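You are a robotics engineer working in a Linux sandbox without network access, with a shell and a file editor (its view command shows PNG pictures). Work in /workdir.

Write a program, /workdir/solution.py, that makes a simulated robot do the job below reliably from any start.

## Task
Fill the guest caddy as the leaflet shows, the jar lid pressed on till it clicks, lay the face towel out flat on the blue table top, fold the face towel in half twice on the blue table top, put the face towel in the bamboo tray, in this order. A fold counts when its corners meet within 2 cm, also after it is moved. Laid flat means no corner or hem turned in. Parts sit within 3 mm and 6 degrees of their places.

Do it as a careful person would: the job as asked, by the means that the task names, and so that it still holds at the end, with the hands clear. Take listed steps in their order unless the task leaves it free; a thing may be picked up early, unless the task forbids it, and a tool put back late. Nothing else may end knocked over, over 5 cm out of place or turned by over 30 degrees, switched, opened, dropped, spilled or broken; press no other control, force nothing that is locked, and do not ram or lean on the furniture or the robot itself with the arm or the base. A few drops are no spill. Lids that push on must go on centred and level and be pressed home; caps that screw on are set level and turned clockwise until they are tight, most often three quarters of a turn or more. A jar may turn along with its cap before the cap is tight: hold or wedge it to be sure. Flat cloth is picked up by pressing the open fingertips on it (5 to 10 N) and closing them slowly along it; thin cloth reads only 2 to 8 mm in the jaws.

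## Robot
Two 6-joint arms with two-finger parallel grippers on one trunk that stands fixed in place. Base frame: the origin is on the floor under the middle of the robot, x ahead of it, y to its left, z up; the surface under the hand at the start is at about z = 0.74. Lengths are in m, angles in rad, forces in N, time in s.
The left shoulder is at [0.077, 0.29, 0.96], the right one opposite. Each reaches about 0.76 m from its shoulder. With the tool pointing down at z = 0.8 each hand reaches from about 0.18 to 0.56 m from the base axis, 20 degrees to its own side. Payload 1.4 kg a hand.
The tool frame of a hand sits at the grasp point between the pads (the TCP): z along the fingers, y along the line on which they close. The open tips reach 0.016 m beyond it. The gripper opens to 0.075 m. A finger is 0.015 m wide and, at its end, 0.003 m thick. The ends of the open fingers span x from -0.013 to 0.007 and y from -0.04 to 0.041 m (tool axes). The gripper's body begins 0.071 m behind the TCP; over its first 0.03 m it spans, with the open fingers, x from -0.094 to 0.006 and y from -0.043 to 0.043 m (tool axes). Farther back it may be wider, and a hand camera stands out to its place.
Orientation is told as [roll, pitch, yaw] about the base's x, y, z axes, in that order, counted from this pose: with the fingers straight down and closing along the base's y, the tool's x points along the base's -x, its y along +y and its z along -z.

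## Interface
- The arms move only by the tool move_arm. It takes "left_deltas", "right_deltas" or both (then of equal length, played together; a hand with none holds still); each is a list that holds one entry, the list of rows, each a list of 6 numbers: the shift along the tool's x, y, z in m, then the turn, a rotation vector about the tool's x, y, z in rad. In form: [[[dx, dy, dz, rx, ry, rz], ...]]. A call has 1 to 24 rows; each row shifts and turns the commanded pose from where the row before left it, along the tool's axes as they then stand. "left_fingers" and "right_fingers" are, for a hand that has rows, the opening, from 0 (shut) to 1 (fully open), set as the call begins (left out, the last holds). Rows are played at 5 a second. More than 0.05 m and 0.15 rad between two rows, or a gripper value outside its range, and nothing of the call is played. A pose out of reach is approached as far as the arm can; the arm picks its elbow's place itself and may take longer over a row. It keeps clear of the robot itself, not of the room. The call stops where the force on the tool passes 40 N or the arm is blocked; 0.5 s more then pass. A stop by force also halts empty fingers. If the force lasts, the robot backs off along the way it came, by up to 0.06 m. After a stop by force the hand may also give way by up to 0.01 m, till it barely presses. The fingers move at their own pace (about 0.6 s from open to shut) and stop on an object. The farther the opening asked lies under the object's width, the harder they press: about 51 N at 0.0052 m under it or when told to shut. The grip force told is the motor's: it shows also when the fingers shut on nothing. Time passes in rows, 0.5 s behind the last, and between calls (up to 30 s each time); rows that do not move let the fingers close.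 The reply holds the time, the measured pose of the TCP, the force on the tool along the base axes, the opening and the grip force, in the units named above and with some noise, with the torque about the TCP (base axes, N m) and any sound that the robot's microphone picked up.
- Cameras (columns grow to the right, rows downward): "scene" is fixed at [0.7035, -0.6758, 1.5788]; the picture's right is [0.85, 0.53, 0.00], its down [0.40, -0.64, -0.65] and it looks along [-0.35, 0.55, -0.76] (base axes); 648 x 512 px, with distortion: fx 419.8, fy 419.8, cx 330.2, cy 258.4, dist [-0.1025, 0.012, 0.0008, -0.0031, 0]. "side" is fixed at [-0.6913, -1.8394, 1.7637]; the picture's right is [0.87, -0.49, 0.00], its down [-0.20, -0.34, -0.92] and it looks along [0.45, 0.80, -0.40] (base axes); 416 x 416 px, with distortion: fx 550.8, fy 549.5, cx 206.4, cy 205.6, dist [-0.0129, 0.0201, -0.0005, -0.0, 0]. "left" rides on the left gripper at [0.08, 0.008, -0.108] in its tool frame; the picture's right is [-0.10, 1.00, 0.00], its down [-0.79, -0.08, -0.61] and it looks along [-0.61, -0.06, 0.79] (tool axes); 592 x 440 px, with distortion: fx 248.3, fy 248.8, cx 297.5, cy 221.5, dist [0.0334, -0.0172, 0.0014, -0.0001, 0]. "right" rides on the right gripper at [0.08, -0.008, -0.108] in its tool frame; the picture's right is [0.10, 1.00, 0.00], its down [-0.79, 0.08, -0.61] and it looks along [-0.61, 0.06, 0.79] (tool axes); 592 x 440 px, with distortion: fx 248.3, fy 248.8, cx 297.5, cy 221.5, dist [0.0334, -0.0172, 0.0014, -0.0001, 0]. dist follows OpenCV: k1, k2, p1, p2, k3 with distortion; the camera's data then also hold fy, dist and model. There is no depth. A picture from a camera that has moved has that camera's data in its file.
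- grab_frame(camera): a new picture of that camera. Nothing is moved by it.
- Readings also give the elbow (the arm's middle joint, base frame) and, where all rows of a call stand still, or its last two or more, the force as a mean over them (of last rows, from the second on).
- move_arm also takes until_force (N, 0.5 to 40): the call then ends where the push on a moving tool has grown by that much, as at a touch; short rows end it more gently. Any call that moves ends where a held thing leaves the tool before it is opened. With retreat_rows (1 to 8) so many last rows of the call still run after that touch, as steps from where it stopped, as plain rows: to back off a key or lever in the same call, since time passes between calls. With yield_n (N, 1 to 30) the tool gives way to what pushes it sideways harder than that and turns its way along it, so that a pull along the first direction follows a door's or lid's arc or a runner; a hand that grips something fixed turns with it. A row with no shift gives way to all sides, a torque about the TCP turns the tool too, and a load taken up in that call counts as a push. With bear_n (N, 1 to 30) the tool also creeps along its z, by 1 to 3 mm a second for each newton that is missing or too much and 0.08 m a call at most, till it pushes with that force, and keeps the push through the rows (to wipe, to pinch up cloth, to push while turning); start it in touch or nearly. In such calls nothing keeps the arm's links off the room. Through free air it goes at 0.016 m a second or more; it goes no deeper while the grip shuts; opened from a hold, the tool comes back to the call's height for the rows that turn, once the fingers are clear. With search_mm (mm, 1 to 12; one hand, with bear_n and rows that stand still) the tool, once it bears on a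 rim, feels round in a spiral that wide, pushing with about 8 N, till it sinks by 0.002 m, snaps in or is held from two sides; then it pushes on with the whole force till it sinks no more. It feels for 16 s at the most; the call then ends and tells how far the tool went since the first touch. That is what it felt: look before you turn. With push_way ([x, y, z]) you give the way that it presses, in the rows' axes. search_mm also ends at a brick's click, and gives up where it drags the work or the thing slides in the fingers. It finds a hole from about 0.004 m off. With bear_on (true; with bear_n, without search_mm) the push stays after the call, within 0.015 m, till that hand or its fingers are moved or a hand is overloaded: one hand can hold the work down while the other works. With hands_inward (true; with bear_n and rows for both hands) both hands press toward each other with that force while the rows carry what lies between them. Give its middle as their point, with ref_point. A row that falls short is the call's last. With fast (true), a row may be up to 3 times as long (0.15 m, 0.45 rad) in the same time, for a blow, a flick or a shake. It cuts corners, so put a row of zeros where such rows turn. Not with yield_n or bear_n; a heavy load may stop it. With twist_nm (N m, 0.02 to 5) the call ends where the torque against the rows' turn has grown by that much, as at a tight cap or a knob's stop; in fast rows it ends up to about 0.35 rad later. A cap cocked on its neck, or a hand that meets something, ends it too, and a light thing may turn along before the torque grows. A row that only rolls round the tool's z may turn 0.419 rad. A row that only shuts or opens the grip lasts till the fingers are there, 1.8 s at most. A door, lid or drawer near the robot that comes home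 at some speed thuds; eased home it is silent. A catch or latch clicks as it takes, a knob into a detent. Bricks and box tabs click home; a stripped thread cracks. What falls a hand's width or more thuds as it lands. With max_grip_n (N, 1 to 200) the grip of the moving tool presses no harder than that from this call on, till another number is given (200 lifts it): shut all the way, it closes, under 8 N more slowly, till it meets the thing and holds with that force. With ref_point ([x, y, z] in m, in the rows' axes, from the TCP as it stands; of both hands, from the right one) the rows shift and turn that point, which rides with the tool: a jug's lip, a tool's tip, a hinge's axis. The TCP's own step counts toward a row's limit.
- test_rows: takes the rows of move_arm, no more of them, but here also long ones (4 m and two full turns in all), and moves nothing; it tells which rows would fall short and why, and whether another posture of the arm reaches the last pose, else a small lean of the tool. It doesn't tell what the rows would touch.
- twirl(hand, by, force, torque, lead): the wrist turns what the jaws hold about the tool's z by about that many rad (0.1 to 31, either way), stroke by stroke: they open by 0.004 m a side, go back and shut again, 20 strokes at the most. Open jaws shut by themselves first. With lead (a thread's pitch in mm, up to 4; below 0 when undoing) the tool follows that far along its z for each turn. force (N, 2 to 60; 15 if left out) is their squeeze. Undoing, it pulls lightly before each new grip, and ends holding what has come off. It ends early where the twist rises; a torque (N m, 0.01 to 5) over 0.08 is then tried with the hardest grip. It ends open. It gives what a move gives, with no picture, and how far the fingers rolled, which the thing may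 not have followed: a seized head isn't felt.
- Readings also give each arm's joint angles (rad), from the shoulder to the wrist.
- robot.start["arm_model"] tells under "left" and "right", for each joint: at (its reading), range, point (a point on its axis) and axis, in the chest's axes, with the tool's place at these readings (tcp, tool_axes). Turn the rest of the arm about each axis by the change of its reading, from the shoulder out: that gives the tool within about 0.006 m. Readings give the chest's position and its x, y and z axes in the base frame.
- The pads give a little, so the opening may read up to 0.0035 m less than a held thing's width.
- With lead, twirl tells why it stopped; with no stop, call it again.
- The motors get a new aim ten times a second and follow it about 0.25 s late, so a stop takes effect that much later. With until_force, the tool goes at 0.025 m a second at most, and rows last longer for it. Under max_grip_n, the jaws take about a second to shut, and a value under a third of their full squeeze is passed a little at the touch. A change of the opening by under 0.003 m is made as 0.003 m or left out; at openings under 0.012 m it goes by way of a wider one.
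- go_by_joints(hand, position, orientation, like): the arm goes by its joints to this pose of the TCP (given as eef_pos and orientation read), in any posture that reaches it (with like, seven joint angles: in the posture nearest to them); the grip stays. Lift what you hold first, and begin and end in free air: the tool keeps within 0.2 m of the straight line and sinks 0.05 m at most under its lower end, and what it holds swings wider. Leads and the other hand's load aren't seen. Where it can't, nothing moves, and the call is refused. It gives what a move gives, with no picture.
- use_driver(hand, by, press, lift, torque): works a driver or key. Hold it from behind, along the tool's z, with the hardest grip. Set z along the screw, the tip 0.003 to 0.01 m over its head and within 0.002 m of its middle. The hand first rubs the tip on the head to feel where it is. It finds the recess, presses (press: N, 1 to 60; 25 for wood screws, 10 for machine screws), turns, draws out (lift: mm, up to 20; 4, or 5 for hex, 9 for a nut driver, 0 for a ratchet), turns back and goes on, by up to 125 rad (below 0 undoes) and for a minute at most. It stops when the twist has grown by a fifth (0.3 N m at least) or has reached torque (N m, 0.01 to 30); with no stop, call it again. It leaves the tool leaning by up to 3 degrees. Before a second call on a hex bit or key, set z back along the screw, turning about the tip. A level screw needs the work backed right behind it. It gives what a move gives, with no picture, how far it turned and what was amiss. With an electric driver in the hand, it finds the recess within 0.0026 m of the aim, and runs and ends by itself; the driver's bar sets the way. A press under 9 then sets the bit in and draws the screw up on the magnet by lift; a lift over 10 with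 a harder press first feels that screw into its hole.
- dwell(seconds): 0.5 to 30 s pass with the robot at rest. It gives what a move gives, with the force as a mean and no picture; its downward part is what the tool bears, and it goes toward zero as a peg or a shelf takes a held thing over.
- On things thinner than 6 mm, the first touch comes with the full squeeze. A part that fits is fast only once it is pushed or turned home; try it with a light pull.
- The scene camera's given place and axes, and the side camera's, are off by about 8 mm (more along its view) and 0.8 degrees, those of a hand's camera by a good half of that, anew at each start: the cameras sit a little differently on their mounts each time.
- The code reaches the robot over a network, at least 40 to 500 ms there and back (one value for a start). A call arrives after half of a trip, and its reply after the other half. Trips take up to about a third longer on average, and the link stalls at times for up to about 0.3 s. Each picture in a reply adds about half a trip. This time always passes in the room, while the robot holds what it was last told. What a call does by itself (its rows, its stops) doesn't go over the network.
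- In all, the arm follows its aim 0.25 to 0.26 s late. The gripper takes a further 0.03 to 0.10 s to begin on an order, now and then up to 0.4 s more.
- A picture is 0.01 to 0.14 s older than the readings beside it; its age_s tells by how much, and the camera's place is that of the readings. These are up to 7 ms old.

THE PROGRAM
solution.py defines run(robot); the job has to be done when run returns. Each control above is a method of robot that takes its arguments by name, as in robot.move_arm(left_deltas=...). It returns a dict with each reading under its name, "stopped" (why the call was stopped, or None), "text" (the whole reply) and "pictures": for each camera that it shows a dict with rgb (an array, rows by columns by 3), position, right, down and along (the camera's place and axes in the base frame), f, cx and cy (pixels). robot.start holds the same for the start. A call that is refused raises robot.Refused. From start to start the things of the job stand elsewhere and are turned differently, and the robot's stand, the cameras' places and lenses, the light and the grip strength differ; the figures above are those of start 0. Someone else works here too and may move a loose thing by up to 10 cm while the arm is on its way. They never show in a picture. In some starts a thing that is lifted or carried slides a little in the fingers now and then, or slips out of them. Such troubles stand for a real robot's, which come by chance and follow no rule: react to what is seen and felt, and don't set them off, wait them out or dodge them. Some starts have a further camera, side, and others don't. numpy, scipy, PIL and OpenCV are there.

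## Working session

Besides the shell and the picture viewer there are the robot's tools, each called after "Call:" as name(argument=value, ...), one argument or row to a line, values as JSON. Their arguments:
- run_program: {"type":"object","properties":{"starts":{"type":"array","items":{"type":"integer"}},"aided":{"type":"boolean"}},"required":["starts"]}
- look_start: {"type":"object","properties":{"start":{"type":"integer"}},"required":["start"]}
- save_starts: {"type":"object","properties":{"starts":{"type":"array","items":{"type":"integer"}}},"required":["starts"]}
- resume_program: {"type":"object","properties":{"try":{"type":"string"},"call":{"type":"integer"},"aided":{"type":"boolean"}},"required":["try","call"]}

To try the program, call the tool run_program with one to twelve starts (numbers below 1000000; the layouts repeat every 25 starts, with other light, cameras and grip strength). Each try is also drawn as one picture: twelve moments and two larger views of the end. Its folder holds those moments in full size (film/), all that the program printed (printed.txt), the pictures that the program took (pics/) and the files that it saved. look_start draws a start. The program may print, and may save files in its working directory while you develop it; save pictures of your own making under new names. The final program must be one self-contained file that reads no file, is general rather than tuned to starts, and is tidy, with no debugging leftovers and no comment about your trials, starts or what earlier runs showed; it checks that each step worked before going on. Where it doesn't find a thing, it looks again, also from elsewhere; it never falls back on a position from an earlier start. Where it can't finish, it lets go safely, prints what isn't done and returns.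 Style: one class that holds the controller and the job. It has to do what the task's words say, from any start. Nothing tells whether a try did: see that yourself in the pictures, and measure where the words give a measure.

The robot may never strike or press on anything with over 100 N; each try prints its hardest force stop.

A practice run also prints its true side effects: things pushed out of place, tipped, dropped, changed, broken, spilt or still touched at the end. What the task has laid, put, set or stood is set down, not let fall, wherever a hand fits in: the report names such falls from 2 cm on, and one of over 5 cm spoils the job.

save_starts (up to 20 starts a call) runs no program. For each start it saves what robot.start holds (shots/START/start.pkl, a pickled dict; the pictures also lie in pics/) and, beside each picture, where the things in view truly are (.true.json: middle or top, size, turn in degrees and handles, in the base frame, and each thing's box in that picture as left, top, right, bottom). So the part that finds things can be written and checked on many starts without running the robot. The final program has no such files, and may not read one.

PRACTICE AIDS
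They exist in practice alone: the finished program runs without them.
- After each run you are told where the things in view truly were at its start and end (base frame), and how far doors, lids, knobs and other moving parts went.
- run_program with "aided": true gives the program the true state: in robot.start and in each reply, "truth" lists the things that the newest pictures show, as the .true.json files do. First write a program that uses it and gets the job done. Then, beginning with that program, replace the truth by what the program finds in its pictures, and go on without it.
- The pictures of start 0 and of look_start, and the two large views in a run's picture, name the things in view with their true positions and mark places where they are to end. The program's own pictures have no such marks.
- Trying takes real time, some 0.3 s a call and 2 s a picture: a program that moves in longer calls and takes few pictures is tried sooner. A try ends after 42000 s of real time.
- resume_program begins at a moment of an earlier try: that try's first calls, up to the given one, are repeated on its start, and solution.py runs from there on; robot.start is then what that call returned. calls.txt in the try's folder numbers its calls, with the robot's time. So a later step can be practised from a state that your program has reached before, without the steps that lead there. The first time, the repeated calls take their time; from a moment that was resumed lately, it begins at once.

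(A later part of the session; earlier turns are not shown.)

```bash
cd /workdir; python - <<'E'
import sys; sys.path.insert(0,'dev')
from ed import edit
edit('src/35_cloth.py',
('TOWEL = 0.30 ','TOWEL = 0.295'),
("INSET = 0.016 ","INSET = 0.017 "),
("# Turns of a hand from the way", "PLAN = ", '''BITE = 0.017            # how much cloth the inner finger draws in as they shut across an edge
DRAG = 0.045            # how far the towel is dragged as it is laid, which unrolls its far hem
# Turns of a hand from the way that leads into a corner, each with its cost.  The surest grip
# shuts across one of the corner's edges.
TWISTS = {0.8: 0.0, -0.8: 0.0, 2.35: 0.1, -2.35: 0.1, 0.0: 0.4, np.pi: 0.4, 1.57: 0.5, -1.57: 0.5}
'''),
("TOWEL - 0.005 - 0.001 * len(between)","TOWEL - 0.001 * len(between)"),
("TOWEL - 0.013","TOWEL - 0.012"),
)
edit('src/37_body.py',
('def leaflet_solid(ends):','def tip_at(','''def leaflet_solid(ends, table):
    """The leaflet, which leans back from a lower edge of which this much was seen.  It may go on
    from either end, to its full width or as far as the map does not show bare table."""
    length, way = norm(ends[1] - ends[0]), unit(ends[1] - ends[0])
    more = np.arange(0.0, max(0.42 - length, 0.0) + 0.005, 0.005)[:, None]
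    for i, outward in enumerate((-way, way)):
        x, y = ((ends[i] + more * outward - 0.02 * turned_left(way) - PLAN[0, 0]) / 0.001).T
        bare = map_coordinates(cv2.blur(table, (15, 15)), [x, y], order=0) > 0.6
        ends[i] += more[np.argmax(bare) if bare.any() else -1] * outward
    axes = yawed(heading(way) - np.pi / 2) @ rot([0.0, 0.63, 0.0])
    return solid(at(ends.mean(0), TABLE) + 0.03 * axes[:, 0], axes,
                 (0.03, norm(ends[1] - ends[0]) / 2 + 0.005, 0.33))


'''),
('def spot_pose(spot):','def attitude(',''),
)
edit('src/00_head.py',("gaussian_filter1d, maximum","gaussian_filter1d, map_coordinates, maximum"))
edit('src/60_find.py',("leaflet_solid(leaflet)","leaflet_solid(leaflet, table)"))
edit('dev/t_plan.py',("m+.21*a[:,1]])[:,:2])","m+.21*a[:,1]])[:,:2],np.ones((9,9),np.float32))"))
edit('src/70_towel.py',
("    def towel_place(self):","    def pair(",'''    def towel_place(self):
        """Corners of the freest square for the flat towel: near left, near right, far right and
        far left."""
        solids, best = self.solids(), (-np.inf, None)
        square = TOWEL / 2 * np.array([[-1, 1], [-1, -1], [1, -1], [1, 1]])
        sheet = block(square[1:3, 0] + [0.0, DRAG / 2], square[2:, 1], (0.0, 0.0), 0.02)
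        shoulders = np.array([self.arms[hand].points[0, :2] for hand in HANDS + HANDS[::-1]])
        front = max(self.table_front + 0.01, STAND.half[0] + 0.03)
        wanted = [0.025 if box is self.leaflet else 0.02 + 1.3 * box.half[2] for box in solids]
        for x, y, yaw in product(front + np.arange(0.15, 0.21, 0.005), np.arange(-0.3, 0.15, 0.007),
                                 (0.0, -0.1, 0.1, -0.2)):
            corners = square @ yawed(yaw)[:2, :2].T + [x, y]
            far = norm(corners - shoulders).max()
            value = min(corners[:, 0].min() - front, 0.022) - 0.4 * max(far - 0.62, 0.0) \\
                - 0.01 * far - 0.04 * abs(yaw)
            if value > best[0]:
                room = gaps(sheet @ yawed(yaw).T + [x, y, CLOTH], solids)
                value -= (0.4 * np.maximum(wanted - room, 0) + 2 * np.maximum(0.008 - room, 0)).sum()
                best = max(best, (value, corners), key=lambda option: option[0])
        return best[1]

    def spot(self, hand, corner, tip, yaw, opening=PINCH):
        """The fingers' ends at a place by a corner, the hand as upright as it can be; or None."""
        facing = self.bearing(hand, tip)
        yaw = facing + wrap(yaw - facing)
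        for pitch in sorted(PITCHES, key=abs):
            if self.room(hand, tip_at(tip, tip[2], tool_axes(yaw, pitch)), opening, 0.04,
                         self.solids()) > 0.006:
                return Record(corner=Record(**vars(corner)), tip=tip, yaw=yaw, pitch=pitch,
                              cost=abs(pitch) + 0.1 * abs(yaw - facing))
        return None

    def take_spot(self, hand, corner, twist):
        inset = INSET + 0.005 * np.cos(2 * twist)
        return self.spot(hand, corner, at(corner.xy + inset * corner.inward, CLOTH),
                         heading(corner.inward) + SIDE[hand] * twist)

    def put_spot(self, hand, corner, twist):
        """Where a hand that took a corner with this twist has it just above its place."""
        yaw = heading(corner.inward) + SIDE[hand] * twist
        shutting = yawed(yaw)[:2, 1]
        bite = 1.4 * BITE * (shutting @ corner.inward) * shutting
        return self.spot(hand, corner, at(corner.xy + (INSET + 0.003) * corner.inward + bite,
                                          TABLE + 0.015), yaw, 0.025)

'''),
("    def pinch(self, spots):","    def holds_cloth(",'''    def sight(self, spots):
        """Looks at the spots' corners from just above, and moves the spots along with them."""
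        for _ in range(2):
            self.travel({hand: self.aloft(
                hand, [at(spot.corner.xy + INSET * spot.corner.inward, CLOTH + 0.05)],
                [(spot.yaw, spot.pitch)])[0] for hand, spot in spots.items()}, PINCH)
            shifts = []
            for hand, spot in spots.items():
                shifts.append(near_corner(self.look(hand), spot.corner) - spot.corner.xy)
                spot.tip, spot.corner.xy = spot.tip + at(shifts[-1], 0.0), spot.corner.xy + shifts[-1]
            if norm(np.array(shifts)).max() < 0.015:
                break

    def pinch(self, spots):
        """Presses the open fingers on the cloth and shuts them; after a miss, farther in."""
        for _ in range(3):
            self.sight(spots)
            poses = {hand: tip_at(spot.tip, CLOTH, tool_axes(spot.yaw, spot.pitch))
                     for hand, spot in spots.items()}
            self.move({hand: [raised(pose, 0.04)] for hand, pose in poses.items()}, step=0.02)
            stop = self.move({hand: [pose] for hand, pose in poses.items()}, step=0.01, press=6.0,
                             rest=1)
            if stop:
                raise Trouble(stop)
            self.grip(dict.fromkeys(spots, 0.0), max_grip_n=50.0)
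            self.move({hand: [raised(pose, 0.015)] for hand, pose in poses.items()}, step=0.01)
            spots = {hand: spot for hand, spot in spots.items() if not self.holds_cloth(hand)}
            if not spots:
                return
            self.withdraw(spots)
            for spot in spots.values():
                spot.tip = spot.tip + at(0.005 * spot.corner.inward, 0.0)
        raise Trouble("missed the towel")

'''),
("    def holds_cloth(","    def aloft(",'''    def holds_cloth(self, hand):
        return 0.0017 < self.reading[hand + "_opening"] < 0.02

'''),
("unit(tips[i, :2] - ","unit(tips[i][:2] - "),("tip_at(tips[i], tips[i, 2], ","tip_at(tips[i], tips[i][2], "),
("    def let_slip(","    def withdraw(",'''    def let_slip(self, spots):
        """Opens the fingers a little and draws them off over the cloth's edge."""
        lines = {}
        for hand, spot in spots.items():
            shutting = yawed(spot.yaw)[:, 1]
            outward = -1.4 * shutting * (shutting[:2] @ spot.corner.inward)
            lines[hand] = [spot.tip + 0.008 * outward, spot.tip + 0.018 * outward + 0.01 * UP,
                           spot.tip + 0.018 * outward + 0.05 * UP]
        self.carry(lines, spots, spots, 0.007, fingers=dict.fromkeys(spots, 0.03))

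    def draw_out(self, tops, puts, ahead, lengths, drag, step=0.02):
        """Lowers cloth that hangs by these lengths till it touches, and lays it back to the puts."""
        def line(put, length):
            steps = [(length + drag, length + 0.03), (length + drag, length - 0.005),
                     (length - 0.025, length - 0.04), (0.05, 0.04), (0.02, 0.02), (0.0, 0.015)]
            return [put.tip + at(far * ahead, height - 0.015) for far, height in steps]

        self.carry({hand: line(put, lengths[hand]) for hand, put in puts.items()}, tops, puts, step)
        self.let_slip(puts)

'''),
("def carry(self, lines, turns, step","def carry(self, lines, firsts, lasts, step"),
("attitude(*turns[hand], share)","attitude(firsts[hand], lasts[hand], share)"),
("                goal.xy = goal.xy + 0.007 * unit(square[:2].mean(0) - goal.xy)\n",""),
("take = self.corner_spot(hand, end, twist)","take = self.take_spot(hand, end, twist)"),
("self.corner_spot(hand, goal, twist, z=TABLE + 0.015, opening=0.02)","self.put_spot(hand, goal, twist)"),
("    def lay(self",None,'''    def lay(self, plan, square, drag=DRAG):
        """Lifts the towel by a hem till it hangs, and draws it out on the table towards the robot."""
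        takes, puts = ({hand: getattr(plan[hand], end) for hand in HANDS} for end in ("take", "put"))
        ahead = unit(square[3] - square[0])
        lengths = {hand: (square[3] - puts[hand].tip[:2]) @ ahead for hand in HANDS}

        def over(hand, far, height):
            return at(puts[hand].tip[:2] + far * ahead, TABLE + height)

        self.pinch(takes)
        lines = swung([self.tip(hand) for hand in HANDS], [over(hand, 0.12, 0.0) for hand in HANDS],
                      (0.0, 0.3, 0.65, 1.0))
        tops = {hand: Record(yaw=(self.bearing(hand, over(hand, 0.3, 0.0)) + 2 * puts[hand].yaw) / 3,
                             pitch=0.0) for hand in HANDS}
        self.carry({hand: [*map(at, line, TABLE + np.array([0.06, 0.11, 0.15, 0.19])),
                           over(hand, 0.2, 0.33), over(hand, lengths[hand] + drag, 0.32)]
                    for hand, line in zip(HANDS, lines)}, takes, tops, 0.025, rest=3)
        self.draw_out(tops, puts, ahead, lengths, drag)

    def fold(self, takes, puts, height):
        """Takes an edge over to the opposite one."""
        self.sight(puts)
        self.pinch(takes)
        self.carry({hand: arc(self.tip(hand), put.tip, height)[1:] for hand, put in puts.items()},
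                   takes, puts, 0.018)
        self.let_slip(puts)

    def fold_away(self, square):
        """The first fold: both hands take the near hem to the far one."""
        corners, takes, puts = corners_of(square), {}, {}
        for hand, near, far in zip(HANDS, corners[:2], corners[:1:-1]):
            takes[hand] = next(filter(None, (self.take_spot(hand, near, twist)
                                             for twist in (-0.8, -0.6, -0.4, -0.2, 0.8))), None)
            if takes[hand] is None:
                raise Trouble("no way to take the towel's near corners")
            ahead, facing = unit(far.xy - near.xy), self.bearing(hand, far.xy)
            yaw = heading(ahead) - SIDE[hand] * np.pi / 2
            puts[hand] = Record(corner=far, yaw=np.clip(yaw, facing - 1.8, facing + 1.8), pitch=0.0,
                                tip=at(far.xy + INSET * far.inward - BITE * ahead, TABLE + 0.022))
        self.fold(takes, puts, 0.115)

    def edge_spot(self, corner, along, far):
        """Where the right hand shuts across the edge that leads this way from a corner."""
        across = unit(corner.inward - (corner.inward @ along) * along)
        tip = at(corner.xy + far * along + 0.012 * across, CLOTH)
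        spots = [self.spot("right", corner, tip, heading(-along) + turn)
                 for turn in (0.0, 0.2, -0.2, 0.4, -0.4, np.pi)]
        if not any(spots):
            raise Trouble("no way to take the towel's edge")
        return next(filter(None, spots))

    def fold_across(self, half, far=0.06):
        """The second fold: the right hand takes the left side to the right one."""
        corners = corners_of(half)
        take = self.edge_spot(corners[3], unit(half[0] - half[3]), far)
        along, across = unit(half[1] - half[2]), unit(half[3] - half[2])
        put = Record(corner=corners[2], yaw=heading(-along), pitch=0.0,
                     tip=at(half[2] + far * along + (0.012 + BITE) * across, TABLE + 0.028))
        self.park("left")
        self.fold({"right": take}, {"right": put}, 0.115)

    def move_to_tray(self, quarter, far=0.06):
        """Lifts the folded towel by its open side and draws it out in the tray."""
        along, tray = unit(quarter[1] - quarter[2]), self.things["tray"]
        take = self.edge_spot(corners_of(quarter)[2], along, far)
        axes = yawed(wrap(heading(tray.axes[:, 0]), np.pi / 2))[:2, :2]
        corner = Record(xy=tray.p[:2] + axes @ [0.075, -0.075], inward=axes @ [-0.7, 0.7])
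        put = Record(corner=corner, yaw=take.yaw + wrap(heading(axes[:, 0]) - heading(-along)),
                     pitch=0.0, tip=at(corner.xy + axes @ [-far, 0.012 + BITE], TABLE + 0.03))
        self.park("left")
        self.pinch({"right": take})
        tip, length = self.tip("right"), 0.125
        self.carry({"right": [at(tip[:2] + 0.05 * axes[:, 1], TABLE + 0.1),
                              at(tip[:2] + 0.08 * axes[:, 1], TABLE + 0.19),
                              at(put.tip[:2] + length * axes[:, 1], TABLE + 0.19)]},
                   {"right": take}, {"right": put}, 0.02, rest=3)
        self.draw_out({"right": put}, {"right": put}, axes[:, 1], {"right": length}, 0.005, 0.015)
'''))
edit('src/35_cloth.py',("    return Record(corners=corners, sides=","    corners = np.roll(corners, -np.argmin(corners @ [1.0, -1.0]), 0)\n    return Record(corners=corners, sides="),
("    return np.roll(shape.corners, -np.argmin(shape.corners @ [1.0, -1.0]), 0)","    return shape.corners"))
edit('dev/xw.py',('PATHS = {','spy(',''),('def flatten(',None,'''def rel(J, tag):
    c = tw(J, None, ('scene', 'right')); d = norm(c[:, None, :2] - c[:, :2])
    log(tag, (c * 1000).round().astype(int).tolist(), 'open', J.robot.thing('face towel')['lies_open'], 'nearest', mm(np.sort(d, 1)[:, 1]), 'widest', mm(d.max()), jaws(J), 'tips', [mm(J.tip(h)) for h in HANDS if J.tip(h)[2] < .86])
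_ls = GuestCaddyJob.let_slip
def let_slip(J, spots):
    rel(J, 'held'); _ls(J, spots); rel(J, 'free')
GuestCaddyJob.let_slip = let_slip
_do = GuestCaddyJob.draw_out
def draw_out(J, *a):
    rel(J, 'hang'); _do(J, *a)
GuestCaddyJob.draw_out = draw_out
def flatten(J, sq, points):
    for i in range(5):
        cl, fl = seen(J, 'LOOK', points); points = sq
        if fl is not None: return fl
        plan = J.best_lay(cl, sq)
        if plan is None: raise Trouble('no plan')
        log('LAY', {h: (mm(o.take.tip[:2]), round(o.take.yaw, 2), o.take.pitch, round(o.put.yaw, 2), o.put.pitch) for h, o in plan.items()})
        try: J.lay(plan, sq)
        except Trouble as e: log('TROUBLE', e); J.withdraw(HANDS)
    raise Trouble('not flat')
def folds(J, fl):
    J.fold_away(fl)
    cl, _ = seen(J, 'HALF', np.array([fl[2], fl[3], (fl[0] + fl[3]) / 2, (fl[1] + fl[2]) / 2])); q = quadrangle(cl).corners
    J.fold_across(q)
    cl, _ = seen(J, 'QUARTER', np.array([q[1], q[2], (q[0] + q[1]) / 2, (q[3] + q[2]) / 2])); q = quadrangle(cl).corners
    J.move_to_tray(q)
    J.park(*HANDS); rel(J, 'END')
'''))
E
cat > dev/x6.py <<'E'
def main(robot):
    J = GuestCaddyJob(robot)
    J.find(['caddy', 'tray'], HANDS)
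    for n in SEATS:
        t = true_of(J, n)
        if t: J.things[n] = Record(p=t[0], axes=yawed(t[1]))
    sq = J.towel_place(); log('square', mm(sq))
    folds(J, flatten(J, sq, sq + [0.04, 0]))
run = tapped(main)
E
python - <<'E'
import sys; sys.path.insert(0,'/workdir/dev')
from ed import edit
edit('dev/t_lay.py',("tw=lambda *a,**k:np.zeros((4,3)); seen=lambda *a,**k:0","tw=lambda *a,**k:np.zeros((4,3)); seen=lambda *a,**k:0; rel=lambda *a:0"),
("    for tag,hem in",None,'''    out=[]
    for tag,hem in (('heap',[Record(xy=c[i],inward=unit(m-c[i])) for i in (3,2)]),('near',corners_of(sq)[:2])):
        GAP[0]=9; plan=J.plan_lay(Record(ends=hem),sq)
        try: plan and J.lay(plan,sq); J.park(*HANDS)
        except Trouble as e: out.append(str(e))
        out.append('%s %s gap %.0f'%(tag,plan and ' '.join('%.1f/%.2f'%(o.take.yaw,o.take.pitch) for o in plan.values()),GAP[0]*1000))
    h=np.array([(sq[0]+sq[3])/2,(sq[1]+sq[2])/2,sq[2],sq[3]]); q=np.array([(h[0]+h[1])/2,h[1],h[2],(h[2]+h[3])/2])
    for f,a in ((J.fold_away,sq),(J.fold_across,h),(J.move_to_tray,q)):
        try: f(a.copy())
        except Trouble as e: out.append(f.__name__+' '+str(e))
        J.withdraw(HANDS); J.park(*HANDS)
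    G=gaps(block(sq[1:3,0],sq[2:,1],(CLOTH,CLOTH)),J.solids())
    print(s,'near %.3f %.3f y %.3f'%(sq[0,0],sq[1,0],sq[0,1]-J.things['caddy'].p[1]+.31),*out,'%.0fs'%(time.time()-t0),sep=' | ')
'''))
E
(python dev/t_lay.py 0 1 3 4 5 6 7 8 9 13 > /tmp/a.txt 2>&1 &  python dev/t_lay.py 14 15 16 17 18 19 20 21 22 23 > /tmp/b.txt 2>&1; wait; cat /tmp/a.txt /tmp/b.txt | cut -c1-260)
```

```text
0 | near 0.238 0.238 y 0.121 | heap -1.5/0.00 1.0/0.00 gap 11 | near -1.6/0.00 1.6/0.00 gap 15 | 14s
1 | near 0.288 0.288 y 0.122 | heap -1.4/0.45 1.1/0.00 gap 40 | near -1.6/0.00 -0.0/0.00 gap 63 | 18s
3 | near 0.218 0.218 y 0.014 | heap None gap 9000 | near None gap 9000 | fold_away no way to take the towel's near corners | move_to_tray no way to take the towel's edge | 6s
4 | near 0.238 0.238 y 0.091 | heap -1.4/0.00 1.1/0.00 gap 4 | near -1.6/0.00 1.6/0.00 gap 10 | 17s
5 | near 0.338 0.338 y 0.120 | heap 0.3/0.30 0.4/0.60 gap 44 | near 0.0/0.00 -0.0/0.00 gap 86 | 17s
6 | near 0.238 0.238 y 0.119 | heap -1.3/0.00 1.3/0.45 gap 17 | near -1.6/0.00 1.6/0.00 gap 10 | 15s
7 | near 0.238 0.238 y 0.116 | heap -1.6/0.45 -0.7/0.00 gap 18 | near -1.6/0.00 1.6/0.00 gap 30 | 16s
8 | near 0.238 0.238 y 0.122 | heap -1.7/0.30 0.8/0.00 gap 46 | near -1.6/0.00 1.6/0.00 gap 21 | 15s
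9 | near 0.238 0.238 y 0.120 | heap -1.3/0.15 1.2/0.30 gap 29 | near -1.6/0.00 1.6/0.00 gap 11 | 17s
13 | near 0.288 0.288 y 0.121 | heap -1.5/0.00 0.9/0.00 gap 2 | near -1.6/0.00 -0.0/0.00 gap 59 | 16s
14 | near 0.288 0.288 y 0.123 | heap -1.5/0.70 1.1/0.30 gap 68 | near -1.6/0.00 -0.0/0.00 gap 68 | 15s
15 | near 0.218 0.218 y 0.112 | heap -1.1/0.00 0.7/0.00 gap 7 | near -1.6/0.00 1.6/0.00 gap 8 | 16s
16 | near 0.218 0.218 y 0.119 | heap -1.2/0.00 1.2/0.00 gap 2 | near -1.6/0.00 1.6/0.00 gap 8 | 16s
17 | near 0.218 0.218 y 0.121 | heap 0.4/0.00 -0.2/0.15 gap 2 | near -1.6/0.00 1.6/0.00 gap 12 | 16s
18 | near 0.218 0.218 y 0.122 | heap 0.4/0.15 1.3/0.00 gap 0 | near -1.6/0.00 1.6/0.00 gap 19 | 14s
19 | near 0.338 0.338 y 0.123 | heap None gap 9000 | near -1.6/0.00 -0.0/0.00 gap 69 | 16s
20 | near 0.198 0.198 y 0.120 | heap 0.5/-0.40 -0.2/0.00 gap 21 | near 0.0/-0.40 -0.0/-0.40 gap 78 | 15s
21 | near 0.288 0.288 y 0.119 | heap -1.6/0.00 0.9/0.45 gap 25 | near 0.0/0.00 -0.0/0.00 gap 82 | 16s
22 | near 0.338 0.338 y 0.122 | heap -1.2/0.30 1.2/0.00 gap -2 | near -1.6/0.00 -0.0/0.00 gap 64 | 19s
23 | near 0.218 0.218 y 0.122 | heap 0.5/0.00 -0.2/0.00 gap -0 | near -1.6/0.00 1.6/0.00 gap 19 | 14s
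```

```bash
cd /workdir; python - <<'E'
import sys; sys.path.insert(0,'dev')
from ed import edit
edit('src/70_towel.py',("        solids, best = self.solids(), (-np.inf, None)\n","        solids, best = self.solids(), (-np.inf, None)\n        columns = [Record(**{**vars(box), \"half\": box.half + 0.1 * UP}) for box in solids]\n"),
("+ [x, y, CLOTH], solids)","+ [x, y, CLOTH], columns)"))
E
python dev/t_lay.py 3 15 | cut -c1-260; cat > /tmp/t.py <<'E'
import sys; sys.path.insert(0,'/workdir/dev')
from lib import *
def foot(L):
    m=L.middle-L.axes[:,2]*L.half[2]-.03*L.axes[:,0]; return np.array([m-L.axes[:,1]*L.half[1],m+L.axes[:,1]*L.half[1]])[:,:2]
for r in ('014_start15','014_start6','014_start1'):
    V=[]
    for n,J,v,_ in replay(r,12): V.append(v)
    for v in V: J.place_camera(v)
    J.see_room(V); print(r,foot(J.leaflet).round(3).tolist())
E
python /tmp/t.py; dev/build.sh dev/spy.py dev/xw.py dev/x6.py
```

```text
3 | near 0.281 0.222 y 0.082 | heap -1.1/0.00 1.4/0.00 gap -3 | near -0.2/0.00 1.4/0.00 gap 52 | fold_across no way to take the towel's edge | move_to_tray no way to take the towel's edge | 16s
15 | near 0.218 0.218 y 0.112 | heap -1.1/0.00 0.7/0.00 gap 7 | near -1.6/0.00 1.6/0.00 gap 8 | 16s
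014_start15 [[0.534, 0.165], [0.664, 0.585]]
014_start6 [[0.567, 0.061], [0.594, 0.543]]
014_start1 [[0.699, -0.129], [0.661, 0.309]]
1862 solution.py
```

Call:
run_program(
  starts=[1,6,7,15],
  aided=true,
)

```text
start 1: the program ran to its end; ended at 341 s after 191 calls; force stops 0; side effects: none; picture: runs/015_start1/film.png
truly, at the start (base frame, m): tooth mug middle [0.414, 0.314, 0.782], turned -97.0 degrees; balm jar middle [0.301, 0.327, 0.767], turned -106.0 degrees; soap dish middle [0.385, 0.088, 0.753], turned -152.0 degrees; lotion bottle middle [0.445, 0.168, 0.784], turned -90.0 degrees; guest soap middle [0.39, 0.394, 0.751], turned -112.0 degrees; jar lid middle [0.341, 0.194, 0.747], turned -49.0 degrees; face towel middle [0.511, -0.2, 0.762], its own corners [[0.58, -0.107, 0.743], [0.553, -0.245, 0.743], [0.546, -0.296, 0.744], [0.394, -0.121, 0.749]], 31% lying open; blue table top top [0.63, -0.12, 0.74], turned -90.0 degrees; bamboo tray top [0.455, -0.47, 0.745], turned -90.0 degrees; guest caddy middle [0.53, 0.19, 0.751], turned -90.0 degrees; bamboo tray middle [0.455, -0.47, 0.751], turned -90.0 degrees
truly, at the end (base frame, m): tooth mug middle [0.414, 0.314, 0.782], turned -97.0 degrees; balm jar middle [0.301, 0.327, 0.767], turned -106.0 degrees; soap dish middle [0.385, 0.088, 0.753], turned -152.0 degrees; lotion bottle middle [0.445, 0.168, 0.784], turned -90.0 degrees; guest soap middle [0.39, 0.394, 0.751], turned -112.0 degrees; jar lid middle [0.341, 0.194, 0.747], turned -49.0 degrees; face towel middle [0.453, -0.389, 0.76], its own corners [[0.485, -0.541, 0.753], [0.548, -0.29, 0.751], [0.575, -0.32, 0.75], [0.531, -0.445, 0.748]], 39% lying open; blue table top top [0.63, -0.12,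 0.74], turned -90.0 degrees; bamboo tray top [0.455, -0.47, 0.745], turned -90.0 degrees; bamboo tray middle [0.455, -0.47, 0.751], turned -90.0 degrees; guest caddy middle [0.53, 0.19, 0.751], turned -90.0 degrees

start 6: the program ran to its end; ended at 273 s after 150 calls; force stops 0; side effects: none; picture: runs/015_start6/film.png
truly, at the start (base frame, m): tooth mug middle [0.426, 0.554, 0.782], turned 162.0 degrees; balm jar middle [0.328, 0.45, 0.767], turned 18.0 degrees; soap dish middle [0.294, 0.345, 0.753], turned 9.0 degrees; lotion bottle middle [0.255, 0.212, 0.784], turned -48.0 degrees; guest soap middle [0.258, 0.562, 0.751], turned 3.0 degrees; jar lid middle [0.385, 0.342, 0.747], turned -173.0 degrees; face towel middle [0.525, -0.006, 0.761], its own corners [[0.555, 0.11, 0.743], [0.57, -0.038, 0.743], [0.578, -0.097, 0.748], [0.406, 0.057, 0.749]], 33% lying open; blue table top top [0.58, 0.03, 0.74], turned -90.0 degrees; bamboo tray top [0.405, -0.32, 0.745], turned -90.0 degrees; bamboo tray middle [0.405, -0.32, 0.751], turned -90.0 degrees; guest caddy middle [0.48, 0.34, 0.751], turned -90.0 degrees
truly, at the end (base frame, m): tooth mug middle [0.426, 0.554, 0.782], turned 162.0 degrees; balm jar middle [0.328, 0.45, 0.767], turned 18.0 degrees; soap dish middle [0.294, 0.345, 0.753], turned 9.0 degrees; lotion bottle middle [0.255, 0.212, 0.784], turned -48.0 degrees; guest soap middle [0.258, 0.562, 0.751], turned 3.0 degrees; jar lid middle [0.385, 0.342, 0.747], turned -173.0 degrees; face towel middle [0.405, -0.266, 0.759], its own corners [[0.422, -0.396, 0.77], [0.484, -0.139, 0.76], [0.506, -0.152, 0.743], [0.459, -0.415, 0.751]], 39% lying open; blue table top top [0.58, 0.03, 0.74], turned -90.0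 degrees; bamboo tray top [0.405, -0.32, 0.745], turned -90.0 degrees; bamboo tray middle [0.405, -0.32, 0.751], turned -90.0 degrees; guest caddy middle [0.48, 0.34, 0.751], turned -90.0 degrees; leaflet middle [0.671, 0.308, 0.873], turned -93.0 degrees

start 7: the program ran to its end; ended at 202 s after 103 calls; force stops 0; side effects: none; picture: runs/015_start7/film.png
truly, at the start (base frame, m): tooth mug middle [0.402, 0.377, 0.782], turned 29.0 degrees; balm jar middle [0.385, 0.21, 0.767], turned -111.0 degrees; soap dish middle [0.301, 0.107, 0.753], turned -19.0 degrees; lotion bottle middle [0.39, 0.053, 0.784], turned 155.0 degrees; guest soap middle [0.266, 0.241, 0.751], turned -28.0 degrees; jar lid middle [0.286, 0.332, 0.747], turned 150.0 degrees; face towel middle [0.444, -0.266, 0.759], its own corners [[0.523, -0.179, 0.743], [0.472, -0.318, 0.743], [0.454, -0.372, 0.747], [0.342, -0.162, 0.749]], 35% lying open; blue table top top [0.58, -0.17, 0.74], turned -90.0 degrees; bamboo tray top [0.405, -0.52, 0.745], turned -90.0 degrees; guest caddy middle [0.48, 0.14, 0.751], turned -90.0 degrees
truly, at the end (base frame, m): tooth mug middle [0.402, 0.377, 0.782], turned 29.0 degrees; balm jar middle [0.385, 0.21, 0.767], turned -111.0 degrees; soap dish middle [0.301, 0.107, 0.753], turned -19.0 degrees; lotion bottle middle [0.39, 0.053, 0.784], turned 155.0 degrees; guest soap middle [0.266, 0.241, 0.751], turned -28.0 degrees; jar lid middle [0.286, 0.332, 0.747], turned 150.0 degrees; face towel middle [0.39, -0.166, 0.743], its own corners [[0.536, -0.018, 0.744], [0.511, -0.303, 0.743], [0.242, -0.309, 0.744], [0.249, -0.017, 0.743]], 100% lying open; blue table top top [0.58, -0.17, 0.74], turned -90.0 degrees;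 bamboo tray top [0.405, -0.52, 0.745], turned -90.0 degrees; guest caddy middle [0.48, 0.14, 0.751], turned -90.0 degrees; leaflet middle [0.744, 0.088, 0.873], turned -78.0 degrees
    ~~~~^^^^^^^^^^^^^^^^^^^
  File "solution.py", line 1822, in seen
    cl = J.see_towel(points); q = quadrangle(cl); tw(J, tag); fl = flat_corners(cl)
  File "solution.py", line 1449, in see_towel
    self.park(OTHER[hand])
    ~~~~~~~~~^^^^^^^^^^^^^
  File "solution.py", line 1232, in park
    self.travel(goals, OPENING)
    ~~~~~~~~~~~^^^^^^^^^^^^^^^^
  File "solution.py", line 1783, in g
    try: r = f(self, *a, **k)
             ~^^^^^^^^^^^^^^^
  File "solution.py", line 1201, in travel
    raise Trouble(stop)
<run_path>.Trouble: left hand out of reach, approached as far as the arm can

start 15: the program ran to its end; ended at 264 s after 122 calls; force stops 0; side effects: none; picture: runs/015_start15/film.png
truly, at the start (base frame, m): tooth mug middle [0.229, 0.432, 0.782], turned -3.0 degrees; balm jar middle [0.325, 0.409, 0.767], turned -77.0 degrees; soap dish middle [0.297, 0.264, 0.753], turned -113.0 degrees; lotion bottle middle [0.22, 0.306, 0.784], turned -90.0 degrees; guest soap middle [0.224, 0.524, 0.751], turned -160.0 degrees; jar lid middle [0.39, 0.57, 0.747], turned -75.0 degrees; face towel middle [0.419, 0.001, 0.76], its own corners [[0.451, 0.113, 0.743], [0.476, -0.032, 0.743], [0.484, -0.084, 0.749], [0.282, 0.04, 0.748]], 35% lying open; blue table top top [0.53, 0.03, 0.74], turned -90.0 degrees; bamboo tray top [0.355, -0.32, 0.745], turned -90.0 degrees; guest caddy middle [0.43, 0.34, 0.751], turned -90.0 degrees; bamboo tray middle [0.355, -0.32, 0.751], turned -90.0 degrees; leaflet middle [0.688, 0.348, 0.873], turned -107.0 degrees
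truly, at the end (base frame, m): tooth mug middle [0.229, 0.432, 0.782], turned -3.0 degrees; balm jar middle [0.325, 0.409, 0.767], turned -77.0 degrees; soap dish middle [0.297, 0.264, 0.753], turned -113.0 degrees; lotion bottle middle [0.22, 0.306, 0.784], turned -90.0 degrees; guest soap middle [0.224, 0.524, 0.751], turned -160.0 degrees; jar lid middle [0.39, 0.57, 0.747], turned -75.0 degrees; face towel middle [0.37, -0.01, 0.746], its own corners [[0.207, -0.117, 0.743], [0.494, -0.163, 0.743], [0.506, 0.132, 0.743], [0.221, 0.079, 0.748]], 86% lying open; blue table top top [0.53, 0.03, 0.74], turned -90.0 degrees; bamboo tray top [0.355, -0.32, 0.745], turned -90.0 degrees; bamboo tray middle [0.355, -0.32, 0.751], turned -90.0 degrees; glazed planter middle [0.785, -0.44, 0.825], turned -90.0 degrees
Traceback (most recent call last):
  File "solution.py", line 1759, in run
    main(tap)
    ~~~~^^^^^
  File "solution.py", line 1861, in main
    folds(J, flatten(J, sq, sq + [0.04, 0]))
             ~~~~~~~^^^^^^^^^^^^^^^^^^^^^^^
  File "solution.py", line 1846, in flatten
    raise Trouble('not flat')
<run_path>.Trouble: not flat
```

```bash
cd /workdir; dev/lg.sh 015 'LOOK|seen|LAY|pinch jaws|\] TROUBLE [^i]|STOP|square|TEXT|hang|held|free|END|HALF|QUARTER' 230 | sed 's/\.0\b//g; s/top 0[.0-9]* .*//; s/(\[\[.*\]\],.sides./sides/; s/\(hang.*\) open.*tips/\1/'
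```

```text
== 1
[12 15] square [[285.8,1.5],[285.8,-293.5],[580.8,-293.5],[580.8,1.5]]
[19 27] LOOK open 0.31 
[19 27]    seen False 1 area 0.0308 sides,[169,131.6,179.6,242.2],'missing',[26.2,15.9,12.1,8.8],'misfit',29.2)
[19 27] LAY {'left': ([404.5,-142.5],-1.74,0.45,-1.59,0),'right': ([548.6,-303.5],1.75,0,-0.01,0)}
[38 56] pinch jaws [3.5,4.7] {'left': (3,33.7),'right': (2,19.4)}
[42 66] hang [[628,-46,791],[615,-243,835],[624,-244,1026],[604,-21,1041]] []
[46 74] held [[581,-5,743],[544,-245,743],[308,-250,742],[311,-22,753]] open 0.81 nearest [242.8,236.1,228,228] widest 366.8 [3.1,3.9] tips [[324.6,-45.8,760.3],[303.6,-252.4,753.5]]
[49 78] free [[581,-5,743],[544,-245,743],[300,-261,743],[285,-13,743]] open 0.88 nearest [242.8,242.8,244.5,248.5] widest 380.1 [30,29.6] tips [[297.5,-11.9,802.6],[300,-279.1,804.2]]
[56 93] LOOK open 0.88 
[56 93]    seen False 0.99 area 0.0784 sides,[271.1,289.6,271.1,292.9],'missing',[6.8,0.5,21.7,1.6],'misfit',16.7)
[56 93] LAY {'left': ([569,-19.6],-0.75,0.45,0.78,0),'right': ([302.8,-32.4],-0.62,0,0.79,0)}
[63 111] STOP stopped in row 3 (right hand): the held thing left the tool; the commanded pose is now the measured one
[72 124] STOP stopped in row 3 (left hand): the held thing left the tool; the commanded pose is now the measured one
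[82 136] pinch jaws [2.7,3.5] {'left': (0,9.8),'right': (3,33.3)}
[83 138] TEXT right hand out of reach,approached as far as the arm can: row 2 (row 2: the arm would meet the other arm; short by 0.01 m and 0.017 rad)
[83 138] TROUBLE right hand out of reach,approached as far as the arm can
[85 140] TEXT right hand out of reach,approached as far as the arm can: row 1 (row 1: the arm would meet the other arm; short by 0.016 m and 0 rad)
[95 165] LOOK open 0.94 
[95 165]    seen False 1 area 0.0807 sides,[261,288.6,298.4,291.1],'missing',[1.1,2,27.2,7.6],'misfit',18.6)
[95 165] LAY {'left': ([314,17.7],-1.61,0,-1.59,0),'right': ([305.9,-236.7],0.14,0,-0.01,0)}
[103 180] pinch jaws [3.1,3.9] {'left': (3,17),'right': (2,9.5)}
[106 186] hang [[604,-37,796],[628,-304,864],[616,-257,1051],[619,-9,1056]] []
[110 194] held [[577,4,743],[577,-293,743],[292,-259,750],[319,-10,747]] open 0.94 nearest [258.4,287,250.5,250.5] widest 387.8 [2.7,3.9] tips [[319.2,-26.9,754.6],[301,-260,753.9]]
[113 198] free [[577,4,743],[577,-293,743],[291,-284,743],[287,0,743]] open 1 nearest [290,286.1,284,284] widest 412.2 [30,30] tips [[298.6,-15.5,802.1],[299.7,-279.1,803.4]]
[123 222] LOOK open 1 
[123 222]    seen True 1 area 0.0846 sides,[289.8,292.9,297,286.1],'missing',[3.5,0.4,10.6,3.5],'misfit',7.2)
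[134 238] pinch jaws [2.7,2.7] {'left': (3,18.3),'right': (2,13.9)}
[137 243] held [[562,12,743],[573,-283,743],[547,-291,767],[542,-6,764]] open 0.45 nearest [26.9,27.2,27.2,26.9] widest 303.4 [2.7,2.7] tips [[545.9,-18.8,765],[547.2,-279.3,764.4]]
[140 247] free [[569,13,743],[573,-283,743],[606,-279,747],[606,1,751]] open 0.56 nearest [38.9,33.2,33.2,38.9] widest 296 [29.6,29.6] tips [[564.3,-11.7,805.1],[562.6,-281.6,806.7]]
[147 265] HALF open 0.56 
[147 265]    seen False 1 area 0.0467 sides,[306.7,155,289.3,158.2],'missing',[3.3,4.4,0.9,6],'misfit',5.2)
[159 288] pinch jaws [74.9,6.6] {'right': (0,13.3)}
[162 293] held [[562,-244,760],[576,-268,742],[609,-266,745],[587,-220,772]] open 0.24 nearest [27.8,27.8,33.1,34.7] widest 51.9 [74.9,6.6] tips [[553.4,-252.7,770.3]]
[165 296] free [[557,-272,777],[577,-268,743],[610,-266,744],[585,-309,743]] open 0.28 nearest [20.4,20.4,33.1,41.8] widest 53.3 [74.9,29.6] tips [[550.1,-271.6,810.4]]
[171 307] QUARTER open 0.28 
[171 307]    seen False 1 area 0.0226 sides,[120.4,151.3,173,166.1],'missing',[6.1,1.3,13.5,8.1],'misfit',10)
[179 323] pinch jaws [74.9,4.7] {'right': (0,22.1)}
[182 329] hang [[486,-391,940],[560,-297,751],[580,-331,752],[501,-442,805]] []
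[185 334] held [[491,-515,785],[548,-290,751],[575,-320,750],[530,-445,748]] open 0.36 nearest [80.1,40.4,40.4,80.1] widest 232.1 [74.9,4.7] tips [[469.8,-517.4,771]]
[188 337] free [[485,-541,753],[548,-290,751],[575,-320,750],[531,-445,748]] open 0.39 nearest [106.5,40.4,40.4,106.5] widest 258.8 [74.9,29.6] tips [[469.2,-532.9,811.7]]
[191 340] END [[485,-541,753],[548,-290,751],[575,-320,750],[531,-445,748]] open 0.39 nearest [106.5,40.4,40.4,106.5] widest 258.8 [74.9,74.9] tips []
== 15
[12 18] square [[218.5,134.5],[218.5,-160.5],[513.5,-160.5],[513.5,134.5]]
[22 42] LOOK open 0.35 
[22 42]    seen False 1 area 0.0309 sides,[133.8,166.7,185.6,240.3],'missing',[14.3,13.8,21.9,12.2],'misfit',23.1)
[22 42] LAY {'left': ([301,20.1],-1.34,0,-1.59,0),'right': ([468.9,-83.7],1.96,0,-0.01,0)}
[23 50] TEXT left hand out of reach,approached as far as the arm can: row 13 (row 13: the arm would meet the other arm; short by 0.034 m and 0.105 rad)
[24 52] TEXT left hand out of reach,approached as far as the arm can: row 1 (row 1: the arm would meet the other arm; short by 0.026 m and 0.07 rad)
[24 52] TROUBLE left hand out of reach,approached as far as the arm can
[33 69] LOOK open 0.35 
[33 69]    seen False 1 area 0.0329 sides,[135.3,176.6,191.3,248.6],'missing',[13.1,14.7,22.9,18.1],'misfit',24.7)
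[33 69] LAY {'left': ([302.1,19.3],-1.35,0,-1.59,0),'right': ([476.6,-83.6],1.89,0,-0.01,0)}
[41 89] pinch jaws [4.3,6.5] {'left': (3,29),'right': (2,8.7)}
[45 98] hang [[599,-63,896],[599,-143,1022],[533,-109,1037],[550,130,1045]] []
[49 107] held [[469,-11,743],[321,-191,743],[212,-113,753],[254,133,750]] open 0.54 nearest [233,134,134,249.6] widest 330.9 [3.7,4.3] tips [[254.7,105.1,752.5],[240,-115.4,751.1]]
[52 111] free [[469,-11,743],[325,-190,743],[221,-137,743],[234,134,743]] open 0.61 nearest [229.7,116.7,116.7,271.3] widest 336.5 [29.8,30.1] tips [[234.6,117.1,803],[235.7,-148.4,798]]
[59 127] LOOK open 0.61 
[59 127]    seen False 1 area 0.0531 sides,[239.9,175.9,261.6,303.4],'missing',[16.7,14.4,8.9,11.7],'misfit',18.5)
[59 127] LAY {'left': ([244.2,104.5],-0.3,-0.4,0.01,-0.2),'right': ([236.9,-142.9],0.19,-0.2,-0.01,0)}
[67 143] pinch jaws [4,5.6] {'left': (3,23.8),'right': (2,19.3)}
[71 151] hang [[614,-30,922],[569,-147,995],[537,-115,1052],[548,106,1038]] []
[74 159] held [[466,-19,743],[330,-148,743],[228,-118,765],[226,110,748]] open 0.52 nearest [187.4,106.3,106.3,228] widest 278.2 [4,3.4] tips [[239.4,94.5,753.4],[243.5,-120.5,751.4]]
[77 163] free [[470,-19,743],[330,-148,743],[226,-135,746],[230,136,743]] open 0.56 nearest [190.4,104.8,104.8,271] widest 301.1 [30.1,29.5] tips [[236.3,119.7,802.4],[234.5,-148,797.3]]
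[84 178] LOOK open 0.56 
[84 178]    seen False 1 area 0.0483 sides,[280.4,118.6,231.4,315.9],'missing',[25,4.4,20.5,12.8],'misfit',14.3)
[84 178] LAY {'left': ([241.3,108.2],-1.78,0.6,-1.59,0),'right': ([453,-36.2],2.51,0,-0.01,0)}
[92 195] pinch jaws [3.7,2.5] {'left': (3,23.3),'right': (0,7.5)}
[96 204] hang [[544,-106,1054],[554,-114,777],[541,7,827],[544,125,1058]] []
[100 213] held [[236,-110,755],[497,-161,743],[472,124,743],[266,122,755]] open 0.77 nearest [233.9,265.9,206,206] widest 365.3 [3.4,2.5] tips [[262.1,101.3,756.5],[246.4,-115,750.4]]
[103 217] free [[211,-122,746],[497,-161,743],[473,125,743],[221,79,748]] open 0.83 nearest [201.2,287,256.2,201.2] widest 365.8 [29.5,30.4] tips [[235.3,117.9,802.3],[233.5,-147.9,797.1]]
[115 246] LOOK open 0.83 
[115 246]    seen False 1 area 0.0738 sides,[222.2,307.8,311,261.7],'missing',[5.2,3.3,18.2,14],'misfit',13.7)
[115 246] LAY {'left': ([232,-121.4],0.68,-0.2,-0.79,-0.4),'right': ([492,-153.8],1.38,0,-0.01,0)}
[120 260] TEXT left hand out of reach,approached as far as the arm can: row 8 (row 8: the arm would meet the robot's body; short by 0.008 m and 0.017 rad)
[120 260] TROUBLE left hand out of reach,approached as far as the arm can
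== 6
[12 16] square [[241.3,113.5],[241.3,-181.5],[536.3,-181.5],[536.3,113.5]]
[18 27] LOOK open 0.33 
[18 27]    seen False 1 area 0.0295 sides,[170.8,160.1,154.5,222.7],'missing',[26.8,24,15.8,18.1],'misfit',24.3)
[18 27] LAY {'left': ([418.1,36.6],-0.02,0,0.01,-0.2),'right': ([559.7,-90.9],0.18,0.3,-1.56,0)}
[26 40] pinch jaws [2.7,2.4] {'left': (3,15.1),'right': (2,13.4)}
[30 48] hang [[610,124,833],[551,-140,822],[579,-169,1062],[570,80,1048]] []
[33 55] held [[526,131,743],[516,-148,743],[273,-174,763],[248,83,755]] open 0.91 nearest [279.2,244.4,244.4,258.2] widest 396.3 [2.7,2] tips [[258.5,76.5,755.6],[272.6,-164.6,756.3]]
[36 59] free [[527,131,743],[516,-148,743],[254,-185,748],[236,103,743]] open 0.99 nearest [279.2,264.6,264.6,288.6] widest 417.6 [29.6,30.3] tips [[255.9,101.5,804.7],[254.8,-167.7,805.9]]
[46 86] LOOK open 0.99 
[46 86]    seen False 1 area 0.0868 sides,[291.3,294.9,294.9,301],'missing',[1.2,3.1,18.4,6.8],'misfit',13.6)
[46 86] LAY {'left': ([247.1,89.9],-1.58,0,-1.59,0),'right': ([262.1,-174.6],1.67,0,1.59,0)}
[54 102] pinch jaws [2.4,3.1] {'left': (3,17.3),'right': (2,10.9)}
[57 108] hang [[599,82,770],[588,-171,812],[575,-164,1048],[566,110,1052]] []
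[60 115] held [[551,99,743],[532,-198,743],[275,-174,752],[271,112,766]] open 0.94 nearest [280.3,258.1,258.1,280.3] widest 405.2 [2.4,3.1] tips [[272.6,97.6,754.4],[274.3,-165,754.5]]
[63 118] free [[552,99,743],[532,-198,743],[254,-182,744],[254,110,743]] open 0.99 nearest [297.7,278.5,278.5,292] widest 414.9 [30.3,30.3] tips [[255,100.1,805],[253.8,-166.3,805.3]]
[74 145] LOOK open 0.99 
[74 145]    seen True 1 area 0.0869 sides,[287.6,291.4,301.8,300],'missing',[1.1,5.9,8.4,4.4],'misfit',5.7)
[84 164] STOP stopped in row 2 (left hand): the held thing left the tool; the commanded pose is now the measured one
[93 176] pinch jaws [3.4,2.7] {'left': (3,21.8),'right': (2,14.6)}
[96 181] held [[528,111,743],[531,-186,743],[501,-191,775],[516,98,762]] open 0.45 nearest [17.7,30.4,30.4,17.7] widest 303.2 [3.4,2.7] tips [[519.7,76.5,767.1],[501.6,-186.8,763.7]]
[99 185] free [[528,111,743],[531,-186,743],[548,-190,743],[562,97,744]] open 0.52 nearest [36.8,17.5,17.5,36.8] widest 301.7 [30.3,29.6] tips [[539.1,80.2,807.9],[514.5,-196.3,805.3]]
[106 200] HALF open 0.52 
[106 200]    seen False 1 area 0.0457 sides,[301.1,146.3,293.7,160.8],'missing',[2.5,0.5,4.5,7.1],'misfit',7.4)
[118 219] pinch jaws [74.8,5.4] {'right': (0,19.1)}
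[121 225] held [[499,-158,754],[538,-158,743],[558,-161,743],[524,-139,762]] open 0.23 nearest [31.4,20.2,20.2,23.6] widest 59.1 [74.8,5.4] tips [[488.3,-166.6,769.6]]
[124 228] free [[506,-188,773],[538,-158,743],[557,-162,743],[526,-214,772]] open 0.25 nearest [32.8,19.4,19.4,32.8] widest 60.5 [74.8,29.6] tips [[485.5,-185.6,811.2]]
[130 241] QUARTER open 0.25 
[130 241]    seen False 1 area 0.0191 sides,[116.2,118.5,157.2,186.3],'missing',[16.4,3.9,5.9,21.2],'misfit',14.2)
[138 256] pinch jaws [74.8,5.4] {'right': (0,16.9)}
[141 262] hang [[420,-240,918],[501,-127,751],[523,-157,747],[475,-268,929]] []
[144 266] held [[415,-362,764],[484,-140,762],[506,-152,743],[469,-392,769]] open 0.36 nearest [61.8,25.1,25.1,61.8] widest 252.4 [74.8,5.4] tips [[409.5,-374.6,770.6]]
[147 269] free [[422,-396,770],[484,-139,760],[506,-152,743],[459,-415,751]] open 0.39 nearest [41.6,25.6,25.6,41.6] widest 277.1 [74.8,29.6] tips [[410.1,-392.6,818.4]]
[150 272] END [[422,-396,770],[484,-139,760],[506,-152,743],[459,-415,751]] open 0.39 nearest [41.6,25.6,25.6,41.6] widest 277.1 [74.8,75.1] tips []
== 7
[12 14] square [[239.6,-40.5],[239.6,-335.5],[534.6,-335.5],[534.6,-40.5]]
[24 42] LOOK open 0.35 
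[24 42]    seen False 1 area 0.0314 sides,[194.8,103.8,184.9,249.1],'missing',[26.1,8.8,3.6,13.1],'misfit',40)
[24 42] LAY {'left': ([346.9,-184.6],-1.89,0.45,-1.59,0),'right': ([399.6,-369.9],0.51,0,1.59,0)}
[27 49] TROUBLE in pinch the towel is not where it was seen
[27 49] TROUBLE the towel is not where it was seen
[39 74] LOOK open 0.35 
[39 74]    seen False 1 area 0.0281 sides,[152.3,149.9,168.2,222.4],'missing',[17.8,15.1,20.1,4.1],'misfit',22.3)
[39 74] LAY {'left': ([348.2,-181.1],-1.92,0.45,-1.59,0),'right': ([441.3,-356.3],-0.31,0,-1.56,0)}
[47 91] pinch jaws [3.9,3.4] {'left': (3,18.7),'right': (2,17.3)}
[51 99] hang [[584,-56,794],[518,-293,820],[580,-325,1074],[569,-48,1044]] []
[54 105] held [[541,-37,743],[503,-297,743],[272,-328,772],[278,-45,757]] open 0.88 nearest [262.8,233.1,233.1,263.1] widest 396.3 [3.9,3.4] tips [[274.1,-61.6,754.8],[270.3,-319.5,755.2]]
[57 108] free [[541,-37,744],[503,-297,743],[245,-330,747],[249,-43,746]] open 0.98 nearest [262.8,260.1,260.1,287] widest 416.5 [29.9,29.4] tips [[252.8,-53,801.2],[253.9,-321.7,805.3]]
[67 133] LOOK open 0.98 
[67 133]    seen False 1 area 0.0846 sides,[286.2,296.7,291.1,292.6],'missing',[2.9,2,24.9,3.7],'misfit',17.6)
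[67 133] LAY {'left': ([258.4,-56.9],-1.53,0,-1.59,0),'right': ([525.8,-53.3],-1.56,0,1.59,0)}
[68 141] TEXT right hand out of reach,approached as far as the arm can: row 22 (row 22: the arm would meet the other arm; short by 0.005 m and 0 rad)
[71 142] TEXT right hand out of reach,approached as far as the arm can: row 1 (row 1: the arm would meet the other arm; short by 0.016 m and 0 rad)
[75 148] pinch jaws [4.2,2.6] {'left': (3,11.3),'right': (0,13.9)}
[76 150] STOP stopped in row 2 (left hand): the arm was blocked (arm near the other arm); the commanded pose is now the measured one
[76 150] TROUBLE stopped in row 2 (left hand): the arm was blocked (arm near the other arm); the commanded pose is now the measured one
[79 155] TEXT left hand out of reach,approached as far as the arm can: row 2 (row 2: the arm would meet the other arm; short by 0.035 m and 0 rad)
[89 178] LOOK open 0.99 
[89 178]    seen False 1 area 0.0849 sides,[291,294.4,287.5,295.5],'missing',[2.7,2.7,21.9,5.7],'misfit',15.7)
[89 178] LAY {'left': ([250.1,-52.8],-1.54,0,-1.59,0),'right': ([515.6,-49],-1.43,0,1.59,0)}
[90 186] TEXT right hand out of reach,approached as far as the arm can: row 17 (row 17: the arm would meet the other arm; short by 0.005 m and 0 rad)
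[94 188] TEXT right hand out of reach,approached as far as the arm can: row 1 (row 1: the arm would meet the other arm; short by 0.015 m and 0 rad)
[98 193] pinch jaws [3.9,2.9] {'left': (3,13.8),'right': (0,19.1)}
[99 195] TEXT left hand out of reach,approached as far as the arm can: row 2 (row 2: the arm would meet the other arm; short by 0.012 m and 0 rad)
[99 195] TROUBLE left hand out of reach,approached as far as the arm can
[101 197] TEXT left hand out of reach,approached as far as the arm can: row 1 (row 1: the arm would meet the other arm; short by 0.016 m and 0 rad)
[102 200] TEXT left hand out of reach,approached as far as the arm can: row 1 (row 1: the arm would meet the other arm; short by 0.013 m and 0 rad)
[103 202] TEXT left hand out of reach,approached as far as the arm can: row 1 (row 1: the arm would meet the other arm; short by 0.034 m and 0 rad)
    cl,fl = seen(J,'LOOK',points); points = sq
  File "solution.py",line 1822,in seen
```

```bash
cd /workdir; python dev/t_top.py .17 4 015_1:147 015_1:171 015_6:106 015_6:130 015_7:67:3 015_7:89:3 015_6:74:3 015_1:95:3
```

```text
(no output)
```

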